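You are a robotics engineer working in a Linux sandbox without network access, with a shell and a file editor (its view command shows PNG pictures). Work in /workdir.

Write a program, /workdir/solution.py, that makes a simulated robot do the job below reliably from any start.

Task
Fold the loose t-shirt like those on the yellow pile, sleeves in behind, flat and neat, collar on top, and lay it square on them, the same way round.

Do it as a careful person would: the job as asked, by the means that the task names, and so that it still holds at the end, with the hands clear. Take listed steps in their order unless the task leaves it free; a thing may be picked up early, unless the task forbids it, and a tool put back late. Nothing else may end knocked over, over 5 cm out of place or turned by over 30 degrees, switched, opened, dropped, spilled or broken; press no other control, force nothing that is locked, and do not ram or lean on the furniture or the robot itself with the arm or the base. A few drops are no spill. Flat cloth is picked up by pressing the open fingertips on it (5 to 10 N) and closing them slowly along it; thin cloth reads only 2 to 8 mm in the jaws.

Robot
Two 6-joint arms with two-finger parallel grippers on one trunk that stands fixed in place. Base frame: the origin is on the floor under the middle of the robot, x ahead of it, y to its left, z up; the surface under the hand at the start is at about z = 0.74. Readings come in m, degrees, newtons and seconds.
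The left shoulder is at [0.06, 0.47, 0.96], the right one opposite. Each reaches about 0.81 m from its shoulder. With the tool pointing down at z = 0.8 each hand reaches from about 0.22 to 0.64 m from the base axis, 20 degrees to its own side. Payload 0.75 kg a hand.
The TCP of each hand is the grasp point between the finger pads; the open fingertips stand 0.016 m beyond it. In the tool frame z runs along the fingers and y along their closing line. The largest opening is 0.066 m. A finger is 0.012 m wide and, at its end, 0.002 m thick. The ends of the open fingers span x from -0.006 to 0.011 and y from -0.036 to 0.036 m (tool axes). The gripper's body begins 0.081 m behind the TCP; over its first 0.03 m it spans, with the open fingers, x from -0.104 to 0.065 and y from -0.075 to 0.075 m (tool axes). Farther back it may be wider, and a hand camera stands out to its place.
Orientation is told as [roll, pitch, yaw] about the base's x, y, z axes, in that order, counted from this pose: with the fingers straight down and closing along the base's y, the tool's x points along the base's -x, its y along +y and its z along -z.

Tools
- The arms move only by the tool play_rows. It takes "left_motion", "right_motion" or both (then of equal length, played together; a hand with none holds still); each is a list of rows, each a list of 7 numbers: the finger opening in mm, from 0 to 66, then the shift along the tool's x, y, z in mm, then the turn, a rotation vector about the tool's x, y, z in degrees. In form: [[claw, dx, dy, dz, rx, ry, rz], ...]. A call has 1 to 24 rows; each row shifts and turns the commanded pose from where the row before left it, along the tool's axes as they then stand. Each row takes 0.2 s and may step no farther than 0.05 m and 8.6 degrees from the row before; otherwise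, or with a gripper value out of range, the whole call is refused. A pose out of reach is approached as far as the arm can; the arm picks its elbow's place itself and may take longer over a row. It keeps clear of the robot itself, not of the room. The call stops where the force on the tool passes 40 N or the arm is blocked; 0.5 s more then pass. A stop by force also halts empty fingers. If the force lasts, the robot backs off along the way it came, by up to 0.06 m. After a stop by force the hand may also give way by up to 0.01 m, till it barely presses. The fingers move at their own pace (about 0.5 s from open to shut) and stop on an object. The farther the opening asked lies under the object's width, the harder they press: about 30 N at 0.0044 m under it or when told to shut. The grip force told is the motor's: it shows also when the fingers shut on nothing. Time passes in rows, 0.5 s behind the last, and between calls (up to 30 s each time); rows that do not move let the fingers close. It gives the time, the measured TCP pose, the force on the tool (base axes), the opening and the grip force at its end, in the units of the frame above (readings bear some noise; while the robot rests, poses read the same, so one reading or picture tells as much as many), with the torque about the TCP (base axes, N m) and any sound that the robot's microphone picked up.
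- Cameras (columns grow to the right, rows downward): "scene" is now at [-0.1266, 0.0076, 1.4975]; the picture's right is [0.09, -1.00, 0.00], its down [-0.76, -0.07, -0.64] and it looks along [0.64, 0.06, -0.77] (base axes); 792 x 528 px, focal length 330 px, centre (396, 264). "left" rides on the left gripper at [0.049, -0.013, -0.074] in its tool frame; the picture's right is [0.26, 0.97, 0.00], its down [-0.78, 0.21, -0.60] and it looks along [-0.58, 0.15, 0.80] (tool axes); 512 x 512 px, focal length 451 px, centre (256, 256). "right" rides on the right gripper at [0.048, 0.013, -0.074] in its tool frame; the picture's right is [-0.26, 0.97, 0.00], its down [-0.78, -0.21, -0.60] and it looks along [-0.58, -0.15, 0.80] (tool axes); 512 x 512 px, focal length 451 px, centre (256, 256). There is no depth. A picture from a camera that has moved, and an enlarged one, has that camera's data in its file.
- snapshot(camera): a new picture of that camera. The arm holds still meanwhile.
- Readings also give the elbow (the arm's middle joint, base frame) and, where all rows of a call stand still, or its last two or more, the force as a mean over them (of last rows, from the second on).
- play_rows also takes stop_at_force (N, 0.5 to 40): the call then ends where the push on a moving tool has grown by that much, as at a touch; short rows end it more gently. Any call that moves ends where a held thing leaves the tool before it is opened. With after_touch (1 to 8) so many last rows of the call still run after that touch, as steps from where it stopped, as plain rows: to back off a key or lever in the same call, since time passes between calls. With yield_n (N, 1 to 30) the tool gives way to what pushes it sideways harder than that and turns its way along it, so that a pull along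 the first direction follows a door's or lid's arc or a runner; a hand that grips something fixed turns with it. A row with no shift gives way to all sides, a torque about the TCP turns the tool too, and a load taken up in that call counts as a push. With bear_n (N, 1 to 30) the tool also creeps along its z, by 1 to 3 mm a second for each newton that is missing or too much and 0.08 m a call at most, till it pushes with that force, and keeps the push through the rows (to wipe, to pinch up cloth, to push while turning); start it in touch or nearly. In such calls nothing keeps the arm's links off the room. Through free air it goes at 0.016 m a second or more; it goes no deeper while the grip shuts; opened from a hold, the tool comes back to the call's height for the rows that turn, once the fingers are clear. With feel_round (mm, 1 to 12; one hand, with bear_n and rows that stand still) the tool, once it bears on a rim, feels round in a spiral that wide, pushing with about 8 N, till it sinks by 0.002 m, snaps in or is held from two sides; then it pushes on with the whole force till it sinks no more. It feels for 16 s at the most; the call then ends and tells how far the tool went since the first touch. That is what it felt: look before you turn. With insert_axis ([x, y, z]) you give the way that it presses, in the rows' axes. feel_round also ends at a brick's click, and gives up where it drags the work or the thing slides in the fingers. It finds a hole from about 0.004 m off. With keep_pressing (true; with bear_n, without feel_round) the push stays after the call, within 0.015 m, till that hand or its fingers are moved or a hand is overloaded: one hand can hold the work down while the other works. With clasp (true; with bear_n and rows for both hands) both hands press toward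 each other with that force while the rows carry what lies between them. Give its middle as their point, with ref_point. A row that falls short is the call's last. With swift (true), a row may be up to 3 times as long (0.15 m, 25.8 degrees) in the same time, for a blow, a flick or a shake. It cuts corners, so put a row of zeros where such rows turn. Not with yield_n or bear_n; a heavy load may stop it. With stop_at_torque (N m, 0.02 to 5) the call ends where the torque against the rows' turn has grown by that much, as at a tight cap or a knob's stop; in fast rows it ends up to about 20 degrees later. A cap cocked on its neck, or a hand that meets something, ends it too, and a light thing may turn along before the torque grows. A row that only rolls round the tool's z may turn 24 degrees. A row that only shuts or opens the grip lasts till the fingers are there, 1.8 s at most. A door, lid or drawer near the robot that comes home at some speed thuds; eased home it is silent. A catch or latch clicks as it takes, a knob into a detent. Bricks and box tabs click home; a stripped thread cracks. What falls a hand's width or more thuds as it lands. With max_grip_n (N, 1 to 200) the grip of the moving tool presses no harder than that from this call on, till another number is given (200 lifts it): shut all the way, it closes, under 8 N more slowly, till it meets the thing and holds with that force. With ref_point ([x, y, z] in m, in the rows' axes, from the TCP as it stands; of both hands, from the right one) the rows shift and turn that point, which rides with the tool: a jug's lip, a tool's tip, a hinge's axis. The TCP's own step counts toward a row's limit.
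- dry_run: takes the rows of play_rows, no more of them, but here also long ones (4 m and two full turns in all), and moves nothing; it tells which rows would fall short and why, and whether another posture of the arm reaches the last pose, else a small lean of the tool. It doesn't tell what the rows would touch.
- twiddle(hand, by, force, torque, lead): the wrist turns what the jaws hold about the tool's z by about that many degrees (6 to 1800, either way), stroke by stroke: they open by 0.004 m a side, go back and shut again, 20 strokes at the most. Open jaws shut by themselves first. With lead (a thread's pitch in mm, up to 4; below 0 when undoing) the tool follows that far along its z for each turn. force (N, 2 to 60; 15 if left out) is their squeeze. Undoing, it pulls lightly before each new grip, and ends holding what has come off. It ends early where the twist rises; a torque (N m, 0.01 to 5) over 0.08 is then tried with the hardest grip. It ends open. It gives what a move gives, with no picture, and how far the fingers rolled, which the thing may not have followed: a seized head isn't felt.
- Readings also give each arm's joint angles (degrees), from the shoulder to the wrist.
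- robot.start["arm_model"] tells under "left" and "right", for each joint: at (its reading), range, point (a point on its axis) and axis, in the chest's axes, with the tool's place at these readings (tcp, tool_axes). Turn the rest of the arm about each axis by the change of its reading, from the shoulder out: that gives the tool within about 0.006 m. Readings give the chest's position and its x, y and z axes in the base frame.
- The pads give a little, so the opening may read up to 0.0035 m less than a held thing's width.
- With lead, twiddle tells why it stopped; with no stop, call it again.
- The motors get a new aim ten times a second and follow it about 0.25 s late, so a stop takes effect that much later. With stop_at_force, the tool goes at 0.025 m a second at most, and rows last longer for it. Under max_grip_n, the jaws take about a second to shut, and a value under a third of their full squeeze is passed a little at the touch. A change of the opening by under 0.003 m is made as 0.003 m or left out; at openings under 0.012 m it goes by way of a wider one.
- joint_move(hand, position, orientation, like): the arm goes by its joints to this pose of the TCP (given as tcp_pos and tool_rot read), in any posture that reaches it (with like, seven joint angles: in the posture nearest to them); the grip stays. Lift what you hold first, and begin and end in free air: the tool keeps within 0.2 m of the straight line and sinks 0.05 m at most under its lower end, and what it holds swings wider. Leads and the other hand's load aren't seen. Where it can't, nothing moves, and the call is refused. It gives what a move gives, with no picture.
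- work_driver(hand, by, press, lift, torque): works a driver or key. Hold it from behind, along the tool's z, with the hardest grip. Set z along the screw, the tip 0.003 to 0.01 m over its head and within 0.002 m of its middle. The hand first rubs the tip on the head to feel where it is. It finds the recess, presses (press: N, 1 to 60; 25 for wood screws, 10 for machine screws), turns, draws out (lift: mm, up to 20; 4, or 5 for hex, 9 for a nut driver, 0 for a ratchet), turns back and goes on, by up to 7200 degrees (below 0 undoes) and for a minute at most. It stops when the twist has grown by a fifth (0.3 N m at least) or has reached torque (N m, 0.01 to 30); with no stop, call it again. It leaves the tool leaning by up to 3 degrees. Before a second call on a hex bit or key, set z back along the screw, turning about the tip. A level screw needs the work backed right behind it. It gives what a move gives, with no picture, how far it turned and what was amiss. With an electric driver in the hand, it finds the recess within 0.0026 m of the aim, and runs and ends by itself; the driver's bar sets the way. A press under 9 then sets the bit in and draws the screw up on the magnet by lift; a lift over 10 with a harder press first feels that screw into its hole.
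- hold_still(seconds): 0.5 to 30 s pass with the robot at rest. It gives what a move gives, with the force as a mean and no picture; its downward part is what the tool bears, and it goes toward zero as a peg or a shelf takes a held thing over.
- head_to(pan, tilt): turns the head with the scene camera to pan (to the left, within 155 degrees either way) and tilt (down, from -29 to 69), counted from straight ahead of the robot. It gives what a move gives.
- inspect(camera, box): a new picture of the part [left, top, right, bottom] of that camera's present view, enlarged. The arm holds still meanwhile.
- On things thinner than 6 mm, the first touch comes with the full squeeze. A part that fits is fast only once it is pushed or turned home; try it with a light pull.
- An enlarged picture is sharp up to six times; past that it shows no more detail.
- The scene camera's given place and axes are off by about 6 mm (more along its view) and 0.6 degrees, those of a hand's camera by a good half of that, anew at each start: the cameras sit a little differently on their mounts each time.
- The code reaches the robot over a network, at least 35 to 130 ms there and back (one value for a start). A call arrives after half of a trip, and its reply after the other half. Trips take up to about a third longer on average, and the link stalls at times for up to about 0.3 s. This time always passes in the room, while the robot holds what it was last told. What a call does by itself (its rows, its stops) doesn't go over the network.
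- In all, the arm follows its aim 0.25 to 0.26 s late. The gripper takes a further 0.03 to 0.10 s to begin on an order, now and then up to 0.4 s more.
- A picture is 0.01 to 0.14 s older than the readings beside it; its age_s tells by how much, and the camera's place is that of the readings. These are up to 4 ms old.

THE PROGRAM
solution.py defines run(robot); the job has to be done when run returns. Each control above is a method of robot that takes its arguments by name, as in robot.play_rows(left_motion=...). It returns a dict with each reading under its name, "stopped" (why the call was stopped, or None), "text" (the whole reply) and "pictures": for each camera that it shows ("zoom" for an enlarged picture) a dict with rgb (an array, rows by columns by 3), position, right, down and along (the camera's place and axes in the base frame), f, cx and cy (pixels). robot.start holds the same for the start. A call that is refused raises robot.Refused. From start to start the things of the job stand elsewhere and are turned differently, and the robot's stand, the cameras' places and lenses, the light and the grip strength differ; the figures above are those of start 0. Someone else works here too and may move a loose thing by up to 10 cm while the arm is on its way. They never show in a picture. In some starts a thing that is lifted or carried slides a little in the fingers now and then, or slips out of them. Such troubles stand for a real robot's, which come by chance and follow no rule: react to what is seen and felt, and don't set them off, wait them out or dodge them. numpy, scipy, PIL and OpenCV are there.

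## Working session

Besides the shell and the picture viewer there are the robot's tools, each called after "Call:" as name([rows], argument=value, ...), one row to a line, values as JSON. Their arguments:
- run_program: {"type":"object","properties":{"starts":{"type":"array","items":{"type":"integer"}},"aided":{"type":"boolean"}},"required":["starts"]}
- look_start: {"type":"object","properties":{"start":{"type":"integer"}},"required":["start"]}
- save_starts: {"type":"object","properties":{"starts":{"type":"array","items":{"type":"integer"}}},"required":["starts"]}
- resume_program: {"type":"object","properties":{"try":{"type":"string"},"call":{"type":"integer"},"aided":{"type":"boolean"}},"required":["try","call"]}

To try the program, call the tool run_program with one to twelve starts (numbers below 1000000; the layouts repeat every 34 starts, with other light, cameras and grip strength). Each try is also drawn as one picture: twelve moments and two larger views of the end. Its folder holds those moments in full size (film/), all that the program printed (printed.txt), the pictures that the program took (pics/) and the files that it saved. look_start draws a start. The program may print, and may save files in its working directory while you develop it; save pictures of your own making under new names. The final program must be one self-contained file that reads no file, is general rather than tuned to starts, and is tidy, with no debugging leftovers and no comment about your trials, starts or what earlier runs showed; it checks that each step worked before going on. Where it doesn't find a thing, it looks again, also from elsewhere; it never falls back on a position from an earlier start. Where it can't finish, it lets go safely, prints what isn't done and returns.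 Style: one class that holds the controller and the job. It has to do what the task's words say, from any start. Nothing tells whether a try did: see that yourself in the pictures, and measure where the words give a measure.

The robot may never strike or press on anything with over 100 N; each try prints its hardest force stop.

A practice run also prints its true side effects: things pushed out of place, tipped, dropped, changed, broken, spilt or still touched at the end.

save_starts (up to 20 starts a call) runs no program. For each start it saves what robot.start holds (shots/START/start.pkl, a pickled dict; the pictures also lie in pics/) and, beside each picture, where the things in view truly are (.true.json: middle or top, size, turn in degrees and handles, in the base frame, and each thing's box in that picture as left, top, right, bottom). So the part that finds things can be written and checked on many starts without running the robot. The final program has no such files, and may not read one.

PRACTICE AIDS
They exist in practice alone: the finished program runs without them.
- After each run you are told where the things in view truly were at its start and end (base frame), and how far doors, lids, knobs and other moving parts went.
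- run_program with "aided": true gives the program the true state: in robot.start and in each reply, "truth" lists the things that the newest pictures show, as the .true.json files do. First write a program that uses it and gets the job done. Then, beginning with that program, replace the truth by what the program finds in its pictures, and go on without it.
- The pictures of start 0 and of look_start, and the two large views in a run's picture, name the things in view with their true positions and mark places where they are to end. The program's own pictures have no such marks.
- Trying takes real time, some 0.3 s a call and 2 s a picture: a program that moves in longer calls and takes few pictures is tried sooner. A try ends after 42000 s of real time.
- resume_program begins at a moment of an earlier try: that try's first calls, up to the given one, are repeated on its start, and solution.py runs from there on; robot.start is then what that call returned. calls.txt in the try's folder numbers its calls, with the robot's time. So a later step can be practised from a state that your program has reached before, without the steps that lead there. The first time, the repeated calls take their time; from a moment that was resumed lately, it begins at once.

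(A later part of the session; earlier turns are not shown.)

```bash
cd /workdir/dev; cat job.py
```

```text
class Unfinished(Exception):
    """The job cannot be finished."""


class Setback(Exception):
    """A step went wrong, but may be tried again."""


@dataclass
class Bite:
    """A pinch at the cloth's edge: one finger on the cloth, the other on the table beside it."""
    edge: np.ndarray        # the point of the outline that is taken
    out: float              # heading from the cloth over that point
    yaw: float              # of the tool
    lean: int = 0           # of the tool, at the least
    depth: float = 0.030    # of the inner finger inside the edge
    width: float = 0.038    # of the opening
    top: float = 0.0        # height of the cloth's layers
    dip: float = 0.0        # of the outer finger, to get down beside them
    shift: np.ndarray = None

    @property
    def inner(self):
        return self.edge - self.depth * heading(self.out)

    @property
    def middle(self):
        return self.inner + self.width / 2 * heading(self.out)


class ShirtFolder:
    """Folds the shirt on the table and lays it on its pile.

    Only one hand reaches the pile where it stands, so it is drawn to the middle of the table to take the
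    shirt, and then put back.
    """

    PARK = {"left": (np.array([0.28, 0.49, 1.045]), tool(-30), 38),
            "right": (np.array([0.30, -0.30, 1.035]), tool(30), 38)}
    VIEWS = ((15, 50), (0, 56), (30, 45))   # of the head: pan, tilt
    HELD = 0.0008                           # the least opening with cloth in the jaws
    DIPS = (0, 2, 4, -1, 3, 6)              # added to a bite's dip after so many misses
    FLIP = "arc"  # dev
    HIGH = 0.1  # dev
    CUFF = 0  # dev
    PRESS = 0.01  # dev

    def __init__(self, robot):
        self.robot = robot
        self.reading = robot.start
        self.goal = {hand: (*self.pose(hand), 1000 * min(self.gap(hand), 0.066)) for hand in HANDS}
        self.trail = []                                         # the way the held cloth has come
        self.misses = dict.fromkeys(HANDS, 0)                   # empty pinches in the present step
        self.mounts = {hand: [] for hand in HANDS}              # errors of the hand cameras' places
        self.offset = {hand: np.zeros(3) for hand in HANDS}     # from the head camera's places to the hands'
        self.window = self.pic = None                           # the head camera's picture of the table
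        self.seen = []                                          # silhouettes of the shirt and of the pile
        self.shirt = self.outline = self.yaw = None             # its measures when open, and how it lies now
        self.pile = self.size = self.home = None
        self.stacked = False

    # Arms

    def pose(self, hand):
        """The place of the fingertips' middle and the tool's axes, as read."""
        axes = Rotation.from_euler("xyz", self.reading[f"{hand}_tool_rot"], degrees=True).as_matrix() @ DOWNWARD
        return self.reading[f"{hand}_tcp_pos"] + axes @ TIP, axes

    def gap(self, hand):
        return self.reading[f"{hand}_finger_gap"]

    def move(self, stations, step=0.046):
        """Go through stations of {hand: (tip, axes, opening in mm)}; False if the robot stopped early."""
        path, last = [], self.goal
        for station in stations:
            station = {hand: (*within_reach(hand, tip, axes), gap) for hand, (tip, axes, gap) in station.items()}
            count = max(max(np.linalg.norm(tip - last[hand][0]) / step,
                            np.degrees(np.linalg.norm(twist(last[hand][1], axes))) / 8.5)
                        for hand, (tip, axes, _) in station.items())
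            for share in np.linspace(0, 1, int(count) + 2)[1:]:
                path.append({hand: (last[hand][0] + share * (tip - last[hand][0]), blend(last[hand][1], axes, share),
                                    last[hand][2] + share * (gap - last[hand][2]))
                             for hand, (tip, axes, gap) in station.items()})
            last = station
        return all(self.play(path[i:i + 24], step > 0.05) for i in range(0, len(path), 24))

    def play(self, path, swift=False):
        motions = {"swift": True} if swift else {}
        for hand in path[0]:
            rows = motions[f"{hand}_motion"] = []
            for tip, axes, gap in (row[hand] for row in path):
                old_tip, old_axes, _ = self.goal[hand]
                shift = old_axes.T @ (tip - axes @ TIP - old_tip) + TIP
                rows.append(np.r_[np.clip(gap, 0, 66), 1000 * shift, np.degrees(twist(old_axes, axes))].tolist())
                self.goal[hand] = tip, axes, gap
        self.reading = self.robot.play_rows(**motions)
        stopped = self.reading["stopped"] or "now the measured" in self.reading["text"]
        if stopped:
            for hand in path[0]:
                self.goal[hand] = *self.pose(hand), self.goal[hand][2]
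        return not stopped

    def park(self):
        """Lift the hands straight up, and take them out of the view."""
        for _ in range(3):
            lifted = {hand: (np.r_[tip[:2], max(tip[2], min(tip[2] + 0.06, TABLE + 0.14))], axes, gap)
                      for hand, (tip, axes, gap) in self.goal.items()}
            self.move([lifted, self.PARK])
            if all(np.linalg.norm(self.pose(hand)[0] - self.PARK[hand][0]) < 0.02 for hand in HANDS):
                return
            self.goal = {hand: (*self.pose(hand), self.goal[hand][2]) for hand in HANDS}

    # Eyes

    def face(self, pan, tilt):
        self.robot.head_to(pan=pan, tilt=tilt)
        pic = self.robot.snapshot(camera="scene")["pictures"]["scene"]
        uv = project(pic, [flat((x, y)) for x in (0.2, 0.8) for y in (-0.34, 0.62)])
        size = np.array(pic["rgb"].shape[1::-1]) - 1
        self.window = np.clip([uv.min(0), uv.max(0)], 0, size).astype(int).ravel().tolist()

    def table_picture(self):
        return self.robot.inspect(camera="scene", box=self.window)["pictures"]["zoom"]

    def hand_picture(self, hand):
        pic = dict(self.robot.snapshot(camera=hand)["pictures"][hand])
        error = mount_error(pic, *self.pose(hand), self.gap(hand)) if self.gap(hand) > 0.02 else None
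        if error is not None:
            self.mounts[hand].append(error)
        if self.mounts[hand]:
            right, down = np.median(self.mounts[hand], 0)
            pic["position"] = pic["position"] + right * pic["right"] + down * pic["down"]
        return pic

    def tell_apart(self):
        """The silhouettes of the shirt and of the pile; one of them is still where it was."""
        found = outlines(self.pic)[:2]
        if self.stacked:
            return found[:1] * 2
        if len(found) == 1 and self.seen:
            still = max(self.seen, key=lambda old: (distances(old, found[0]) < 0.005).mean())
            found = [still, *outlines(self.pic, still)[:1]]
        if len(found) < 2:
            return []
        return min(permutations(found), key=lambda pair: min(
            (np.linalg.norm(centroid(new) - centroid(old)) for new, old in zip(pair, self.seen)), default=0))

    def look(self, height=0.003):
        """Clear the view, and find the pile and the outline of the shirt, whose edge lies at this height."""
        self.park()
        for view in (None, *self.VIEWS) if self.window else self.VIEWS:
            if view:
                self.face(*view)
            self.pic = self.table_picture()
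            seen = self.tell_apart()
            if seen:
                break
        else:
            raise Unfinished("the shirt and its pile are not both in sight")
        self.seen, eye = seen, self.pic["position"]
        self.outline = eye[:2] + (seen[0] - eye[:2]) * (1 - height / (eye[2] - TABLE))
        self.pile, size, misfit = fit_box(eye, seen[1], self.size)
        self.pile[2] = (self.pile[2] + 45) % 90 - 45
        self.note("pile", self.pile, size, round(1000 * misfit, 1))
        if self.size is None:
            self.size = size

    def check_unmoved(self):
        """With the hands about to touch down, see that things still lie as in the last look."""
        now = border(self.table_picture(), TABLE)
        now = now[distances(now, np.vstack(self.seen)) < 0.11]
        self.note("moved", (distances(now, border(self.pic, TABLE)) > 0.01).sum(), len(now))
        if (distances(now, border(self.pic, TABLE)) > 0.01).sum() > 80:
            raise Setback("things keep being moved")

    def find_open(self, folded=0):
        """The frame of the shirt (hem's middle, toward the collar) that lies open, or with one side folded."""
        self.look()
        if self.shirt is None:
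            frame, self.shirt = measure_shirt(self.outline)
            return frame
        model = self.shirt["outline"].copy()
        if folded:
            model[:, 1] = folded * np.minimum(folded * model[:, 1], self.half_width(model[:, 0]))
        about = centroid(self.outline)
        origin = about - spin(self.yaw) @ centroid(model)
        points = origin + model[folded * model[:, 1] <= 0] @ spin(self.yaw).T
        shift, angle, gaps = register(self.outline, points[::4], about, 0.024, 30)
        self.note("track", shift, round(angle, 1), round((gaps < 0.012).mean(), 2))
        if (gaps < 0.015).mean() < 0.6:
            raise Setback("the shirt does not lie flat")
        return np.r_[(origin - about - shift) @ spin(angle) + about, self.yaw - angle]

    def find_folded(self, height, lengths):
        """The frame of the middle of the folded shirt, whose length must lie within these limits."""
        self.look(height)
        corners, yaw = fit_corners(self.outline, self.yaw)
        frame = np.r_[corners.mean(0), yaw]
        self.note("folded", frame, 1000 * local(frame, corners).ravel())
        if not lengths[0] < np.ptp(local(frame, corners)[:, 0]) / self.shirt["length"] < lengths[1]:
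            raise Setback("the shirt has not taken the shape that it should")
        return frame

    def find_strip(self):
        return self.find_folded(0.005, (0.75, 1.2))

    def find_packet(self):
        return self.find_folded(0.012, (0.35, 0.68))

    def corner(self, point, out):
        """The point of the outline near a place that stands out farthest along a heading."""
        near = self.outline[np.linalg.norm(self.outline - point[:2], axis=1) < 0.035]
        if not len(near):
            raise Setback("the shirt's edge is not where it should be")
        ahead = near @ heading(out)[:2]
        return flat(near[ahead > ahead.max() - 0.002].mean(0))

    def end_bites(self, frame, apart, **shape):
        """Two bites at the near end of the folded shirt, to either side of its axis."""
        uv = local(frame, self.outline)
        lean = int(np.interp(apart, [0.055, 0.07], [39, 34]))
        bites = {}
        for hand, s in SIDE.items():
            u = uv[np.abs(uv[:, 1] - s * apart) < 0.006, 0]
            if not len(u):
                raise Setback("the folded shirt is too narrow")
            bites[hand] = Bite(place(frame, u.min(), s * apart), frame[2] + 180, frame[2] - 90 * s, lean, **shape)
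        return bites

    def aim(self, hand, bite):
        """Set the bite by where the hand's own camera sees the cloth's edge."""
        points = border(self.hand_picture(hand), TABLE + 0.002 + bite.top / 4) - bite.shift[:2]
        points = points[np.linalg.norm(points - bite.edge[:2], axis=1) < 0.065]
        if len(points) < 25:
            self.note("no border", hand)
            return
        shift, angle, gaps = register(self.outline, points, bite.edge[:2], 0.028)
        self.note("aim", hand, len(points), 1000 * shift, 1000 * (bite.shift[:2] + shift), round(angle, 1), round((gaps < 0.004).mean(), 2))
        if bite.lean:
            along = heading(bite.yaw)[:2]
            shift = shift - 0.5 * (shift @ along) * along
        if (gaps < 0.004).mean() > 0.6:
            bite.shift = bite.shift + np.r_[shift, 0]

    # Handling cloth

    def slide(self, frame, goal, spots, top, via):
        """Press on the cloth at spots {hand: (u, v, tool's yaw)} and take its frame to the goal."""
        centre = np.mean([spot[:2] for spot in spots.values()], 0)
        start, end = place(frame, *centre), place(goal, *centre)
        via = flat(via) if via and abs(goal[2] - frame[2]) > 45 else (start + end) / 2

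        def station(share, height):
            now = np.r_[curve(start, via, end, share)[:2], frame[2] + share * (goal[2] - frame[2])]
            poses = {}
            for hand, (u, v, yaw) in spots.items():
                arm = np.array([u, v]) - centre
                arm *= 1 + 0.008 * min(1, 3 * share) / max(np.linalg.norm(arm), 0.01)   # keeps the cloth taut
                poses[hand] = place(now, *arm, height), tool(now[2] + yaw), 30 if len(spots) > 1 else 64
            return poses

        way = max(np.linalg.norm(place(goal, u, v) - place(frame, u, v)) for u, v, _ in spots.values())
        shares = np.linspace(0, 1, int(max(way / 0.022, abs(goal[2] - frame[2]) / 6, 3)) + 2)
        self.move([station(0, top + 0.06), station(0, top + 0.02)])
        for hand in spots:
            if not self.mounts[hand]:
                self.hand_picture(hand)
        self.check_unmoved()
        if self.move([station(0, top + 0.004), station(0, -0.008)] + [station(share, -0.008) for share in shares]
                     + [station(1, height) for height in (-0.008, top + 0.02, top + 0.06)]):
            self.yaw = goal[2]

    def bring(self, find, goal, slack, spots, top=0.0, via=None):
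        """Slide the cloth until it lies within slack (x, y, yaw) of the goal, as the hands reckon places."""
        for attempt in range(4):
            frame = find()
            self.yaw = frame[2]
            felt = frame + np.mean([self.offset[hand] for hand in spots], 0)
            self.note("bring", felt - goal)
            if (np.abs(felt - goal) < np.multiply(slack, 1 + attempt / 6)).all():
                return frame
            if attempt < 3:
                self.slide(felt, np.array(goal), spots, top, via)
        raise Setback("the shirt does not slide to where the hands can work on it")

    def shut(self, hands, press):
        """Close the fingers slowly while they bear on the cloth; False if the robot stopped early."""
        rows = [{} for _ in range(int(max(1000 * self.gap(hand) - 9 for hand in hands) / 5) + 3)]
        for hand in hands:
            (tip, axes, gap), at = self.goal[hand], self.pose(hand)[0]
            sink = press * np.interp(np.linalg.norm((at - SHOULDER[hand])[:2]), [0.45, 0.68], [0.009, 0.013])
            gaps = [*np.linspace(min(gap, max(1000 * self.gap(hand), 9)), 9, len(rows) - 1), 0]
            for row, gap in zip(rows, gaps):
                row[hand] = np.r_[tip[:2], at[2] - sink], axes, gap
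        return self.play(rows)

    def pinch(self, bites):
        """Take the cloth with both hands; a hand that shuts on nothing tries once more."""
        def over(hands, height):
            poses = {}
            for hand in hands:
                bite = bites[hand]
                tip = bite.middle + bite.shift
                dip = 1.9 + 1.6 * away(hand, tip) @ heading(bite.out) + bite.dip
                dip += self.DIPS[self.misses[hand] % len(self.DIPS)]
                axes = turn(heading(bite.out + 90), dip) @ level(hand, tip, bite.yaw, bite.lean)
                if height > 0:
                    tip = tip + (height + bite.top) * UP
                else:
                    tip = tip + (height + 0.007 * np.hypot(*axes[:2, 2])) * UP - 0.005 * away(hand, tip)
                poses[hand] = tip, axes, 1000 * bite.width
            return poses

        todo = list(bites)
        for hand in todo:
            bites[hand].shift = self.offset[hand]
        self.move([over(todo, 0.075), over(todo, 0.02)])
        self.check_unmoved()
        for hand in todo:
            self.aim(hand, bites[hand])
            self.offset[hand] = bites[hand].shift
        for press in (1, 1.2):
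            self.move([over(todo, height) for height in (0.018, 0.008, 0, -0.008, -0.008)])
            self.shots(todo, "pressed")  # dev
            any(self.shut(todo, press) for _ in range(3))
            self.shots(todo, "pinched")  # dev
            todo = [hand for hand in todo if self.gap(hand) < self.HELD]
            if not todo:
                self.trail = [{hand: (self.pose(hand)[0] + 0.004 * UP, self.goal[hand][1], 0) for hand in HANDS}]
                return
            for hand in todo:
                self.misses[hand] += 1
            self.move([over(todo, 0.012), over(todo, 0.04), over(todo, 0.02)])
            for hand in todo:
                self.aim(hand, bites[hand])
            if any(np.linalg.norm(bites[hand].shift - self.offset[hand]) > 0.015 for hand in todo):
                break
        self.release()
        raise Setback("the fingers get no hold of the cloth")

    def carry(self, stations, step=0.046, commit=0):
        """Take held cloth along. If it slips out before the last commit stations, lay it back as it was."""
        while stations:
            count = len(stations)
            if not self.move(stations, step):
                count = 1 + np.argmin([np.linalg.norm(s["left"][0] - self.pose("left")[0]) for s in stations])
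            self.trail, stations = self.trail + stations[:count], stations[count:]
            if min(map(self.gap, HANDS)) < self.HELD and len(stations) >= commit:
                self.move(self.trail[::-1])
                self.release()
                raise Setback("the cloth slips out of the fingers")

    def release(self, ahead=0.0, opening=26):
        steps = ((0, 0), (0, 0), (0.4, 0.004), (0.8, 0.016), (1, 0.04), (1, 0.08))
        self.move([{hand: (tip + share * ahead + up * UP, axes, max(gap, opening))
                    for hand, (tip, axes, gap) in self.goal.items()} for share, up in steps])

    # Folding

    def half_width(self, u):
        """Of the folded shirt; the lower half is a little narrower, so that it stays hidden."""
        return self.shirt["half"] * (0.545 + 0.04 * np.asarray(u) / self.shirt["length"])

    def side_line(self, frame, points, v, last):
        """The line v(u) of a long edge that runs near v, up to u = last; None if too little of it shows."""
        uv = local(frame, points)
        near = uv[(np.abs(uv[:, 1] - v) < 0.045) & (uv[:, 0] > 0.03) & (uv[:, 0] < last)]
        return fit_line(*near.T) if len(near) > 40 and np.ptp(near[:, 0]) > 0.1 else None

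    def fold_side(self, frame, side, across):
        """Fold one side over with its sleeve. The collar lies to the left; across is (v, last) of the other edge."""
        yaw, inward = frame[2], heading(frame[2] - 90 * side)
        cuff, hem = place(frame, *(self.shirt["cuff"] * [1, side])), place(frame, 0, self.shirt["half"] * side)
        bites = {"left": Bite(self.corner(cuff, yaw + 76 * side), yaw + 76 * side, yaw - 180 - 14 * side),
                 "right": Bite(self.corner(hem, yaw + 135 * side), yaw + 135 * side, yaw + 45 * side)}
        ends = {"left": (turn(heading(yaw), side * self.CUFF) @ tool(yaw - 180 + 14 * side), 0.035, 0.062),
                "right": (tool(yaw - 30 * side), 0.024, 0.010)}
        edge = self.side_line(frame, self.outline, *across)
        if edge is None:
            raise Setback("the shirt's side is not straight")
        at = np.array([0.35, 0.02])
        wanted = self.half_width(at) - side * np.polyval(edge, at)
        self.pinch(bites)
        stations = [{} for _ in range(14)]
        for hand, (axes, height, slack) in ends.items():
            u, v = local(frame, bites[hand].inner)
            start, travel = flat(self.pose(hand)[0]), 2 * (abs(v) - self.half_width(u)) - slack
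            for station, share in zip(stations, np.linspace(0, 1, len(stations) + 1)[1:]):
                along = travel * (share + (1 - np.cos(np.pi * share)) / 2) / 2
                up = 0.45 * travel * np.sin(np.pi * share) + 0.003 + share * (height - 0.003)
                station[hand] = start + along * inward + up * UP, blend(self.goal[hand][1], axes, share), 0
        self.carry(stations, commit=5)
        for _ in range(3):
            points = border(self.table_picture(), TABLE + 0.003)
            fold, edge = self.side_line(frame, points, 0.11 * side, 0.39), self.side_line(frame, points, *across)
            if fold is None or edge is None:
                break
            excess = side * np.polyval(fold - edge, at) - wanted
            self.note("excess", 1000 * excess, 1000 * wanted)
            if excess.max() < 0.004:
                break
            pulls = dict(zip(HANDS, np.clip([1.8, 2.2] * excess, 0, 0.04)))
            self.move([{hand: (tip + pulls[hand] * inward, axes, 0) for hand, (tip, axes, _) in self.goal.items()}], 0.01)
        self.release(0.008 * inward)
        self.look()
        widest = (side * local(frame, self.outline)[:, 1]).max()
        self.note("widest", widest)
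        if widest > self.shirt["half"] + 0.02:
            raise Setback("a side of the shirt does not stay folded")

    def fold_first_side(self):
        frame = self.bring(self.find_open, (0.526, -0.19, 90), (0.016, 0.035, 6),
                           {"left": (0.33, 0.09, -92), "right": (0.11, -0.09, -2)}, via=(0.505, -0.09))
        self.fold_side(frame, 1, (-self.shirt["half"], 0.23))

    def fold_second_side(self):
        frame = self.bring(lambda: self.find_open(1), (0.34, -0.18, 90), (0.018, 0.035, 6),
                           {"left": (0.395, 0.01, -150), "right": (0.07, 0.0, -30)}, 0.008)
        self.fold_side(frame, -1, (self.half_width(0.2), 0.39))
        self.yaw -= 180     # from here on it points from the end that is to lie near

    def fold_in_half(self):
        """Turn the shirt so that its collar is near, and lay its upper half over the lower one."""
        frame = self.bring(self.find_strip, (0.503, 0.0, 0), (0.015, 0.03, 4),
                           {"left": (-0.152, 0.0, -90), "right": (0.072, 0.0, 45)}, 0.015, via=(0.44, 0.0))
        bites = self.end_bites(frame, 0.07, depth=0.04, width=0.05, top=0.008, dip=1.5)
        uv = local(frame, self.outline)
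        hem = np.median(uv[(np.abs(uv[:, 1]) < 0.03) & (uv[:, 0] > 0), 0])
        first, inner = np.mean([local(frame, [bite.middle, bite.inner])[:, 0] for bite in bites.values()], 0)
        self.pinch(bites)
        held = {hand: (bite.middle + bite.shift + SIDE[hand] * 0.003 * heading(frame[2] + 90), self.goal[hand][1])
                for hand, bite in bites.items()}

        def station(u, height):
            return {hand: (tip + (u - first) * heading(frame[2]) + height * UP, axes, 0)
                    for hand, (tip, axes) in held.items()}

        self.carry([station(first + 0.02 * share, 0.21 * share) for share in np.linspace(0.1, 1, 10)])
        uv = local(frame, border(self.table_picture(), TABLE + 0.004))
        seen = uv[(np.abs(uv[:, 1]) < 0.03) & (uv[:, 0] > 0), 0]
        drawn = hem - np.median(seen) if len(seen) > 5 else 0.085
        self.note("drawn", len(seen), drawn, "hem", hem, "first", first)
        last = hem - drawn - 0.02
        radius = (hem - inner - 0.02) / 2
        rise = 0.09 if self.FLIP == "low" else 0.9 * radius
        angles = np.radians([10, 32, 56, 78, 87, 90] if self.FLIP == "fast" else np.linspace(10, 90, 12))
        path = [(last - radius * (1 - np.sin(a)), 0.032 + (rise - 0.032) * np.cos(a)) for a in angles]
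        path = [*np.linspace((first + 0.02, 0.21), path[0], 6)[1:-1], *path]
        self.carry([station(*point) for point in path], 0.12 if self.FLIP == "fast" else 0.034, commit=len(angles))
        self.shot("flipped")  # dev
        self.release(0.01 * heading(frame[2]), 30)
        self.find_packet()

    # Stacking

    def draw_pile(self, goal):
        """Press on the pile and draw it to the goal, keeping to the near side of the table."""
        start, end = (frame + self.offset["left"] for frame in (self.pile, goal))
        via = (start + end) / 2
        if abs(start[1] - end[1]) > 0.15:
            via[0] = min(via[0], min(start[0], end[0]) + 0.02)

        def station(share, height):
            at = curve(start, via, end, share)
            return {"left": (flat(at, height), tool(at[2] - via[2]), 62)}

        height = self.size[2] + 0.016
        self.move([station(0, height + 0.06), station(0, height + 0.016), station(0, height + 0.008)])
        self.check_unmoved()
        self.home = self.pile if self.home is None else self.home
        for height in np.arange(height, 0.0, -0.007):
            before = self.pose("left")[0][2]
            if not self.move([station(0, height)]) or before - self.pose("left")[0][2] < 0.003:
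                break
        top = self.pose("left")[0][2] - TABLE
        self.note("top", top, height)
        shares = np.linspace(0, 1, int(max(np.linalg.norm((end - start)[:2]) / 0.022, abs(end - start)[2] / 4)) + 3)
        self.move([station(share, top - self.PRESS) for share in (0, shares[1] / 3, *shares[1:], 1)]
                  + [station(1, top + height) for height in (0.03, 0.08)])

    def bring_pile(self, goal, slack):
        """Draw the pile until it stands within slack (x, y, yaw) of the goal."""
        for attempt in range(4):
            self.note("bring pile", self.pile - goal)
            if (np.abs(self.pile - goal) < np.multiply(slack, 1 + attempt / 3)).all():
                return
            if attempt < 3:
                self.draw_pile(goal)
                self.look(0.012)
        raise Setback("the pile does not slide to its place")

    def lay_on_pile(self):
        """Set the pile in front of the folded shirt, and draw the shirt by its fold up over the pile's collar end."""
        frame = self.bring(self.find_packet, (0.632, 0.0, 0), (0.02, 0.035, 10), {"right": (-0.04, 0.0, 42)}, 0.025)
        before = centroid(self.outline)
        self.bring_pile(np.r_[place(frame, -0.285, 0)[:2], frame[2]], (0.014, 0.02, 5))
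        if np.linalg.norm(centroid(self.outline) - before) > 0.008:
            raise Setback("things keep being moved")
        pile, top = self.pile, self.size[2]
        mark = find_print(self.pic, frame, TABLE + 0.033)
        bites = self.end_bites(frame, 0.064, depth=0.035, width=0.045, top=0.022, dip=0.6)
        first, inner = np.mean([local(frame, [bite.middle, bite.inner])[:, 0] for bite in bites.values()], 0)
        self.pinch(bites)
        held = {hand: (local(frame, bite.middle)[1] + SIDE[hand] * 0.003, bite.shift, self.goal[hand][1])
                for hand, bite in bites.items()}

        def station(at, u, height):
            return {hand: (place(at, u, v, height) + shift, turn(UP, at[2] - frame[2]) @ axes, 0)
                    for hand, (v, shift, axes) in held.items()}

        high, low = top + self.HIGH, top + 0.028
        self.carry([station(frame, first, 0.02), station(frame, first - 0.004, 0.05),
                    station(frame, first - 0.008, 0.085), station(pile, 0.13, high - 0.02)], 0.018)
        at, u = pile.copy(), inner + 0.004
        self.move([station(at, 0.07, high), station(at, 0.03, high)], 0.018)
        self.shot("over")  # dev
        self.move([station(at, -0.03, 0.7 * high + 0.3 * low)], 0.018)
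        self.shot("over")  # dev
        self.move([station(at, u, low + 0.01)], 0.018)
        for _ in range(3):
            seen = find_print(self.table_picture(), pile, TABLE + top + 0.03)
            miss = np.array([inner - 0.018 - u, 0.0])
            if mark is not None and seen is not None:
                miss = local(frame, mark) - local(pile, seen) - [0.004, 0]
            self.note("miss", mark, seen, 1000 * miss, "open loop", 1000 * (inner - 0.018 - u))
            u += np.clip(miss[0], -0.04, 0)
            at[:2] = place(at, 0, np.clip(miss[1], -0.025, 0.025))[:2]
            self.move([station(at, u, low)], 0.008)
            if miss[0] > -0.008 and abs(miss[1]) < 0.008:
                break
        self.release(-0.008 * heading(pile[2]), 36)
        self.stacked, self.size = True, self.size + [0.01, 0.01, 0.022]

    def put_pile_back(self):
        if self.home is not None:
            self.look()
            self.bring_pile(self.home, (0.008, 0.008, 3))

    # The job

    def insist(self, step):
        """Do a step; after a setback, begin it anew with a fresh look."""
        self.misses = dict.fromkeys(HANDS, 0)
        for attempt in range(4):
            try:
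                return step()
            except Setback as setback:
                self.note("SETBACK", setback)
                if attempt == 3:
                    raise Unfinished(setback)

    def work(self):
        jobs = {"the shirt is not folded and on its pile":
                (self.fold_first_side, self.fold_second_side, self.fold_in_half, self.lay_on_pile),
                "the pile is not back in its place": (self.put_pile_back,)}
        for failure, steps in jobs.items():
            try:
                for step in steps:
                    self.insist(step)
            except Unfinished as reason:
                print(f"Not done: {failure}, as {reason}.")
        self.park()
```

```bash
cd /workdir/dev; cat devlog.py ids.py e9.py rows.py t9.py; ls /workdir/runs/010_start9 /workdir/runs/010_start9/* | head -80
```

```text
import pickle, sys, time, traceback
np.set_printoptions(precision=3, suppress=True, linewidth=220)
_LOG = open('log.txt', 'w')
class Dev(ShirtFolder):
    k = 0; t0 = time.time(); stage = ''
    TAGS = {'fold_first_side': 'A', 'fold_second_side': 'B', 'fold_in_half': 'H', 'lay_on_pile': 'L', 'put_pile_back': 'P'}
    def note(self, *words):
        print(*[w.round(1) if isinstance(w, np.ndarray) and w.size and np.abs(w).max() > 3 and len(w) != 3 else w for w in words], file=_LOG, flush=True)
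    def insist(self, step):
        self.stage = self.TAGS.get(step.__name__, 'X'); self.note('#### step', step.__name__); return super().insist(step)
    def save(self, name, pic):
        self.k += 1
        pickle.dump({'pic': pic, 'read': {k: v for k, v in self.reading.items() if k != 'pictures'}, 'outline': self.outline, 'truth': self.robot.truth}, open(f'v{self.k:02d}_{name}.pkl', 'wb'))
    def table_picture(self, name=None):
        name = self.stage + (name or {'look': 'look', 'check_unmoved': 'hover'}.get(sys._getframe(1).f_code.co_name, 'held'))
        pic = super().table_picture(); self.save(name, pic)
        self.note(f'== v{self.k:02d} {name} call={self.robot.n} t={self.reading["time"]:.0f} real={time.time()-self.t0:.0f}')
        if 'hover' in name: return pic
        for t in self.robot.truth or []:
            if 'loose' in t['name']: self.note('   truth', {k: v for k, v in t.items() if k not in ('box', 'name')})
        self.note('   piles', [(t['centre'], round(t['yaw'] + 90)) for t in self.robot.truth or [] if t['name'] == 'folded t-shirt'])
        return pic
    shot = table_picture
    def hand_picture(self, hand, name='above'):
        pic = super().hand_picture(hand); self.save(f'{self.stage}{name}_{hand}', pic); return pic
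    def shots(self, hands, name):
        for hand in hands: self.save(f'{self.stage}{name}_{hand}', self.robot.snapshot(camera=hand)['pictures'][hand])
    def play(self, path, *a):
        want = dict(path[-1]); ok = super().play(path, *a); l = self.reading
        text = [x for x in l['text'].split('\n') if x and not x.startswith(('left_', 'right_', 'time', 'chest', 'head', 'left joints', 'right joints', 'stops so far', 'truth'))]
        self.note(f'  #{self.robot.n} n={len(path)}', *[f"{h[0]}:{self.pose(h)[0]} e={(1000*(self.pose(h)[0]-want[h][0])).round().astype(int)} F={np.round(l[h+'_wrist_force']).astype(int)} g={1000*self.gap(h):.1f}" for h in want], text or l['stopped'] or '')
        return ok
class Counter:
    def __init__(s, robot): s._r = robot; s.n = 0; s.start = robot.start; s.Refused = robot.Refused; s.truth = None
    def __getattr__(s, name):
        def call(**kw):
            s.n += 1; r = getattr(s._r, name)(**kw); s.truth = r.get('truth'); return r
        return call
IDS={0: [0.304, 0.182, 1.07, 0.277, -0.087, 1.05], 1: [0.323, 0.146, 1.042, 0.33, -0.13, 1.038], 2: [0.321, 0.151, 1.048, 0.33, -0.129, 1.038], 3: [0.324, 0.144, 1.016, 0.282, -0.064, 1.032], 4: [0.359, 0.214, 0.993, 0.281, -0.072, 1.066], 5: [0.325, 0.142, 1.059, 0.337, -0.109, 0.993], 6: [0.374, 0.188, 1.009, 0.335, -0.114, 0.99], 7: [0.352, 0.225, 0.981, 0.398, -0.127, 0.968], 8: [0.345, 0.237, 1.027, 0.399, -0.125, 0.968], 9: [0.322, 0.148, 1.044, 0.273, -0.098, 1.063], 10: [0.361, 0.211, 1.028, 0.335, -0.116, 1.044], 11: [0.32, 0.152, 1.046, 0.338, -0.108, 1.026], 12: [0.322, 0.146, 1.027, 0.343, -0.087, 0.995], 13: [0.366, 0.202, 0.98, 0.343, -0.086, 0.996], 14: [0.368, 0.199, 0.977, 0.283, -0.06, 1.032], 15: [0.425, 0.259, 1.013, 0.281, -0.068, 1.045], 16: [0.371, 0.194, 1.028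, 0.34, -0.102, 1.031], 17: [0.321, 0.15, 1.015, 0.27, -0.105, 1.061], 18: [0.395, 0.255, 0.988, 0.338, -0.105, 0.997], 19: [0.388, 0.215, 0.999, 0.338, -0.103, 0.979]}
def start_id(robot):
    v=np.array(robot.start['left_tcp_pos']+robot.start['right_tcp_pos'])
    return min(IDS,key=lambda s:np.abs(np.array(IDS[s])-v).sum())
def run(robot):
    sid = start_id(robot); job = Dev(Counter(robot))
    job.FLIP = ("arc", "fast", "low")[sid % 3]
    job.HIGH = (0.07, 0.095, 0.12, 0.095)[sid % 4]
    job.CUFF = (0, 18)[sid // 2 % 2]
    job.PRESS = (0.008, 0.012)[sid // 3 % 2]
    job.note('start', sid, job.FLIP, job.HIGH, job.CUFF, job.PRESS)
    try: job.work()
    except Exception: job.note(traceback.format_exc())
"""rows.py run size starts(comma) name[:index]@x,y,z,r ...  : raw crops, one row a start"""
import glob,pickle,sys,numpy as np,cv2
from show import *
from core import project
run,size=sys.argv[1],int(sys.argv[2]); ims=[];names=[]; cols=len(sys.argv[4:])
if sys.argv[-1].isdigit(): cols=int(sys.argv.pop())
for s in sys.argv[3].split(','):
    fs=sorted(glob.glob(f'/workdir/runs/{run}_start{s}/v*.pkl'),key=lambda f:int(f.split('/')[-1][1:].split('_')[0]))
    for a in sys.argv[4:]:
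        n,_,c=a.partition('@'); n,_,i=n.partition(':')
        try: f=[f for f in fs if f.endswith('_'+n+'.pkl')][int(i or 0)]
        except IndexError: ims.append(np.zeros((50,50,3),np.uint8)); names.append(''); continue
        d=pickle.load(open(f,'rb')); p=d['pic']; im=p['rgb']
        if c:
            c=[float(x) for x in c.split(',')]
            if len(c)==1: c=[t for t in d['truth'] if 'loose' in t['name']][0]['centre']+c
            u,v=project(p,c[:3]).astype(int); r=int(c[3]*p['f']/np.linalg.norm(p['position']-c[:3])); im=np.pad(im,((r,r),(r,r),(0,0)))[v:v+2*r,u:u+2*r]
        ims.append(bright(im)); names.append(f"{s} {f.split('/')[-1][:-4]}")
sheet(ims,names,cols,size,'a.png')
import glob,pickle,sys
from core import *
np.set_printoptions(precision=0,suppress=True,linewidth=220)
run=sys.argv[1]; names=sys.argv[2:]
for d in sorted(glob.glob(f'/workdir/runs/{run}_start*'),key=lambda d:int(d.split('start')[1])):
    for f in sorted(glob.glob(d+'/v*.pkl'),key=lambda f:int(f.split('/')[-1][1:].split('_')[0])):
        n=f.split('/')[-1][:-4].split('_')[1]
        if n not in names: continue
        T=pickle.load(open(f,'rb'))['truth']; L=[t for t in T if 'loose' in t['name']]
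        if not L: continue
        t=L[0]; C=np.array(t['corners']); (c,(w,h),a)=cv2.minAreaRect((1000*C[:,:2]).astype(np.float32))
        print(d.split('start')[1],n,'top',round(1000*(t['top_z']-.741)),'mid',round(1000*(t['centre'][2]-.741)),'rect',round(max(w,h)),round(min(w,h)),'cz',1000*(C[:,2]-.741),'ownz',1000*(np.array(t['own_corners'])[:,2]-.741),'neck',round(1000*(t['neck'][2]-.741)),{k:v for k,v in t.items() if k not in('corners','own_corners','centre','neck','top_z','box','name')})
/workdir/runs/010_start9/calls.txt
/workdir/runs/010_start9/film.png
/workdir/runs/010_start9/log.txt
/workdir/runs/010_start9/printed.txt
/workdir/runs/010_start9/solution.py
/workdir/runs/010_start9/v01_Alook.pkl
/workdir/runs/010_start9/v02_Aabove_left.pkl
/workdir/runs/010_start9/v03_Aabove_right.pkl
/workdir/runs/010_start9/v04_Ahover.pkl
/workdir/runs/010_start9/v05_Alook.pkl
/workdir/runs/010_start9/v06_Ahover.pkl
/workdir/runs/010_start9/v07_Aabove_left.pkl
/workdir/runs/010_start9/v08_Aabove_right.pkl
/workdir/runs/010_start9/v09_Apressed_left.pkl
/workdir/runs/010_start9/v10_Apressed_right.pkl
/workdir/runs/010_start9/v11_Apinched_left.pkl
/workdir/runs/010_start9/v12_Apinched_right.pkl
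/workdir/runs/010_start9/v13_Aheld.pkl
/workdir/runs/010_start9/v14_Aheld.pkl
/workdir/runs/010_start9/v15_Aheld.pkl
/workdir/runs/010_start9/v16_Alook.pkl
/workdir/runs/010_start9/v17_Blook.pkl
/workdir/runs/010_start9/v18_Blook.pkl
/workdir/runs/010_start9/v19_Blook.pkl
/workdir/runs/010_start9/v20_Blook.pkl

/workdir/runs/010_start9:
calls.txt
film
film.png
log.txt
pics
printed.txt
solution.py
v01_Alook.pkl
v02_Aabove_left.pkl
v03_Aabove_right.pkl
v04_Ahover.pkl
v05_Alook.pkl
v06_Ahover.pkl
v07_Aabove_left.pkl
v08_Aabove_right.pkl
v09_Apressed_left.pkl
v10_Apressed_right.pkl
v11_Apinched_left.pkl
v12_Apinched_right.pkl
v13_Aheld.pkl
v14_Aheld.pkl
v15_Aheld.pkl
v16_Alook.pkl
v17_Blook.pkl
v18_Blook.pkl
v19_Blook.pkl
v20_Blook.pkl

/workdir/runs/010_start9/film:
00_0s.png
01_4s.png
02_4s.png
03_12s.png
04_19s.png
05_26s.png
06_26s.png
07_32s.png
08_39s.png
09_45s.png
10_45s.png
11_46s.png

/workdir/runs/010_start9/pics:
000_left.json
000_left.png
000_right.json
000_right.png
000_scene.json
000_scene.png
003_scene.json
003_scene.png
004_zoom.json
004_zoom.png
```

```bash
cd /workdir/runs; grep -v -E "truth|piles" 010_start9/log.txt | cut -c1-220; echo; grep -v -E "truth|piles|  #" 010_start14/log.txt | cut -c1-220
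```

```text
start 9 arc 0.095 0 0.012
#### step fold_first_side
  #1 n=9 l:[0.282 0.491 1.043] e=[ 2  1 -2] F=[5 0 2] g=38.1 r:[ 0.304 -0.297  1.033] e=[ 4  3 -2] F=[4 4 2] g=38.1 
== v01 Alook call=4 t=2 real=9
pile [0.411 0.446 8.36 ] [0.185 0.17  0.062] 3.3
bring [ -0.293   0.221 -85.   ]
  #5 n=12 l:[0.555 0.15  0.768] e=[2 1 7] F=[ 1 -1  2] g=28.9 r:[ 0.349 -0.05   0.765] e=[0 0 4] F=[-4 -6  1] g=28.9 
== v04 Ahover call=8 t=7 real=17
moved 3 1142
  #9 n=23 l:[0.426 0.15  0.786] e=[ -4   3 -15] F=[ 1 -1 -3] g=28.9 r:[ 0.617 -0.087  0.78 ] e=[ -4  -1 -21] F=[-4 -3 -2] g=28.9 
  #10 n=12 l:[0.281 0.493 1.039] e=[ 1  3 -6] F=[ 0  1 -3] g=38.1 r:[ 0.305 -0.3    1.032] e=[ 5  0 -3] F=[4 3 1] g=38.1 
== v05 Alook call=11 t=15 real=216
pile [0.41  0.445 8.724] [0.185 0.17  0.062] 3.2
track [-0.015 -0.019] -1.5 0.68
bring [-0.005  0.024  1.5  ]
  #12 n=15 l:[0.275 0.161 0.767] e=[ 3 -3  6] F=[ 0 -1  2] g=38.1 r:[ 0.366 -0.16   0.767] e=[-1  4  6] F=[-2 -3  2] g=38.1 
== v06 Ahover call=13 t=19 real=225
moved 0 1032
aim left 52 [20.  11.2] [20.  11.2] 0.8 1.0
aim right 51 [19.  -7.4] [19.  -7.4] -0.8 0.84
  #16 n=5 l:[0.293 0.175 0.741] e=[ 4 -4  8] F=[-1  2 14] g=38.1 r:[ 0.386 -0.169  0.741] e=[3 6 8] F=[0 0 9] g=37.8 
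  #19 n=8 l:[0.297 0.172 0.742] e=[ 8 -7  9] F=[ 0  2 12] g=2.4 r:[ 0.387 -0.166  0.741] e=[ 5  8 10] F=[ 1  1 10] g=2.4 
  #22 n=14 l:[0.485 0.176 0.779] e=[-2 -2  3] F=[-5  3  1] g=2.4 r:[ 0.474 -0.162  0.768] e=[-3  2  3] F=[-7 -4  2] g=2.4 
== v13 Aheld call=23 t=29 real=585
excess [ 72.1 -18.6] [244.1 247.8]
  #24 n=4 l:[0.525 0.174 0.779] e=[-2 -4  3] F=[-8  5  2] g=2.4 r:[ 0.475 -0.162  0.768] e=[-2  2  3] F=[-6 -4  0] g=2.4 
== v14 Aheld call=25 t=30 real=634
excess [ 65.9 -18.4] [244.1 247.8]
  #26 n=4 l:[0.566 0.175 0.779] e=[-1 -4  3] F=[-10   5   1] g=2.4 r:[ 0.475 -0.162  0.768] e=[-2  2  3] F=[-4 -3  1] g=2.4 
== v15 Aheld call=27 t=32 real=684
excess [ 48.8 -31.6] [244.1 247.8]
  #28 n=4 l:[0.605 0.177 0.779] e=[-2 -4  3] F=[-4  1  1] g=2.4 r:[ 0.475 -0.162  0.768] e=[-2  2  3] F=[-3 -2  1] g=2.4 
  #29 n=6 l:[0.613 0.178 0.831] e=[ -2  -2 -25] F=[12 -6  0] g=26.2 r:[ 0.478 -0.167  0.826] e=[ -7  -3 -19] F=[-2  0 -4] g=26.5 
  #30 n=12 l:[0.282 0.488 1.041] e=[ 2 -2 -4] F=[4 0 2] g=38.3 r:[ 0.303 -0.297  1.03 ] e=[ 3  3 -5] F=[3 3 2] g=36.5 
== v16 Alook call=31 t=39 real=801
pile [0.41  0.445 8.701] [0.185 0.17  0.062] 3.1
widest 0.09885662895579315
#### step fold_second_side
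  #32 n=2 l:[0.281 0.489 1.041] e=[ 1 -1 -4] F=[4 0 2] g=38.3 r:[ 0.303 -0.298  1.03 ] e=[ 3  2 -5] F=[4 3 0] g=36.5 
== v17 Blook call=33 t=40 real=805
pile [0.41  0.445 8.799] [0.185 0.17  0.062] 3.1
track [0.008 0.015] 0.0 0.47
SETBACK the shirt does not lie flat
  #34 n=2 l:[0.281 0.489 1.041] e=[ 1 -1 -4] F=[3 0 1] g=38.3 r:[ 0.302 -0.298  1.03 ] e=[ 2  2 -5] F=[3 3 1] g=36.5 
== v18 Blook call=35 t=42 real=810
pile [0.41  0.445 8.743] [0.185 0.17  0.062] 3.1
track [0.007 0.017] 0.0 0.48
SETBACK the shirt does not lie flat
  #36 n=2 l:[0.28  0.489 1.041] e=[ 0 -1 -4] F=[ 3 -1  0] g=38.3 r:[ 0.302 -0.299  1.03 ] e=[ 2  1 -5] F=[2 3 0] g=36.5 
== v19 Blook call=37 t=44 real=815
pile [0.41  0.445 8.59 ] [0.185 0.17  0.062] 3.1
track [0.007 0.021] 0.0 0.47
SETBACK the shirt does not lie flat
  #38 n=2 l:[0.28  0.489 1.041] e=[ 0 -1 -4] F=[4 0 1] g=38.3 r:[ 0.302 -0.299  1.03 ] e=[ 2  1 -5] F=[3 3 1] g=36.5 
== v20 Blook call=39 t=45 real=820
pile [0.41  0.445 8.825] [0.185 0.17  0.062] 3.1
track [0.008 0.019] 0.0 0.46
SETBACK the shirt does not lie flat
#### step put_pile_back
  #40 n=2 l:[0.28  0.489 1.041] e=[ 0 -1 -4] F=[3 0 0] g=38.3 r:[ 0.302 -0.299  1.03 ] e=[ 2  1 -5] F=[3 1 0] g=36.5 

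start 14 low 0.12 18 0.008
#### step fold_first_side
== v01 Alook call=4 t=2 real=9
pile [ 0.429  0.466 -0.721] [0.188 0.17  0.062] 3.4
bring [ -0.271   0.215 -85.   ]
== v04 Ahover call=8 t=7 real=19
moved 1 1067
== v05 Alook call=11 t=16 real=217
pile [ 0.428  0.466 -0.158] [0.188 0.17  0.062] 3.4
track [-0.01  -0.017] -1.5 0.69
bring [ 0.019 -0.005  1.5  ]
== v06 Ahover call=13 t=20 real=227
moved 0 1211
== v07 Alook call=16 t=25 real=301
pile [ 0.428  0.466 -0.39 ] [0.188 0.17  0.062] 3.4
track [-0.009 -0.016] -1.1 0.7
bring [ 0.007 -0.     1.11 ]
== v08 Ahover call=18 t=29 real=311
moved 0 1001
aim left 77 [-8.2  5.5] [-8.2  5.5] 3.0 1.0
aim right 75 [-4.6 -5.4] [-4.6 -5.4] 0.7 1.0
== v15 Aheld call=29 t=49 real=1000
excess [17.3  0.9] [243.6 255.6]
== v16 Aheld call=31 t=51 real=1043
excess [10.3  1.2] [243.6 255.6]
== v17 Aheld call=33 t=52 real=1074
excess [4.5 1.1] [243.6 255.6]
== v18 Alook call=37 t=58 real=1139
pile [ 0.428  0.466 -0.027] [0.188 0.17  0.062] 3.4
widest 0.10625838973642834
#### step fold_second_side
== v19 Blook call=39 t=60 real=1143
pile [0.427 0.466 0.099] [0.188 0.17  0.062] 3.5
track [ 0.    -0.016] 0.0 0.51
SETBACK the shirt does not lie flat
== v20 Blook call=41 t=61 real=1147
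pile [ 0.428  0.466 -0.026] [0.188 0.17  0.062] 3.4
track [ 0.001 -0.016] -0.8 0.5
SETBACK the shirt does not lie flat
== v21 Blook call=43 t=62 real=1151
pile [ 0.427  0.466 -0.02 ] [0.188 0.17  0.062] 3.5
track [ 0.    -0.016] 0.0 0.51
SETBACK the shirt does not lie flat
== v22 Blook call=45 t=64 real=1155
pile [0.428 0.466 0.075] [0.188 0.17  0.062] 3.4
track [ 0.    -0.016] 0.0 0.51
SETBACK the shirt does not lie flat
#### step put_pile_back
```

```bash
cd /workdir/dev; python3 rows.py 010 500 9,14 Aheld:0 Aheld:-1 Alook:-1 3
```

```text
(no output)
```

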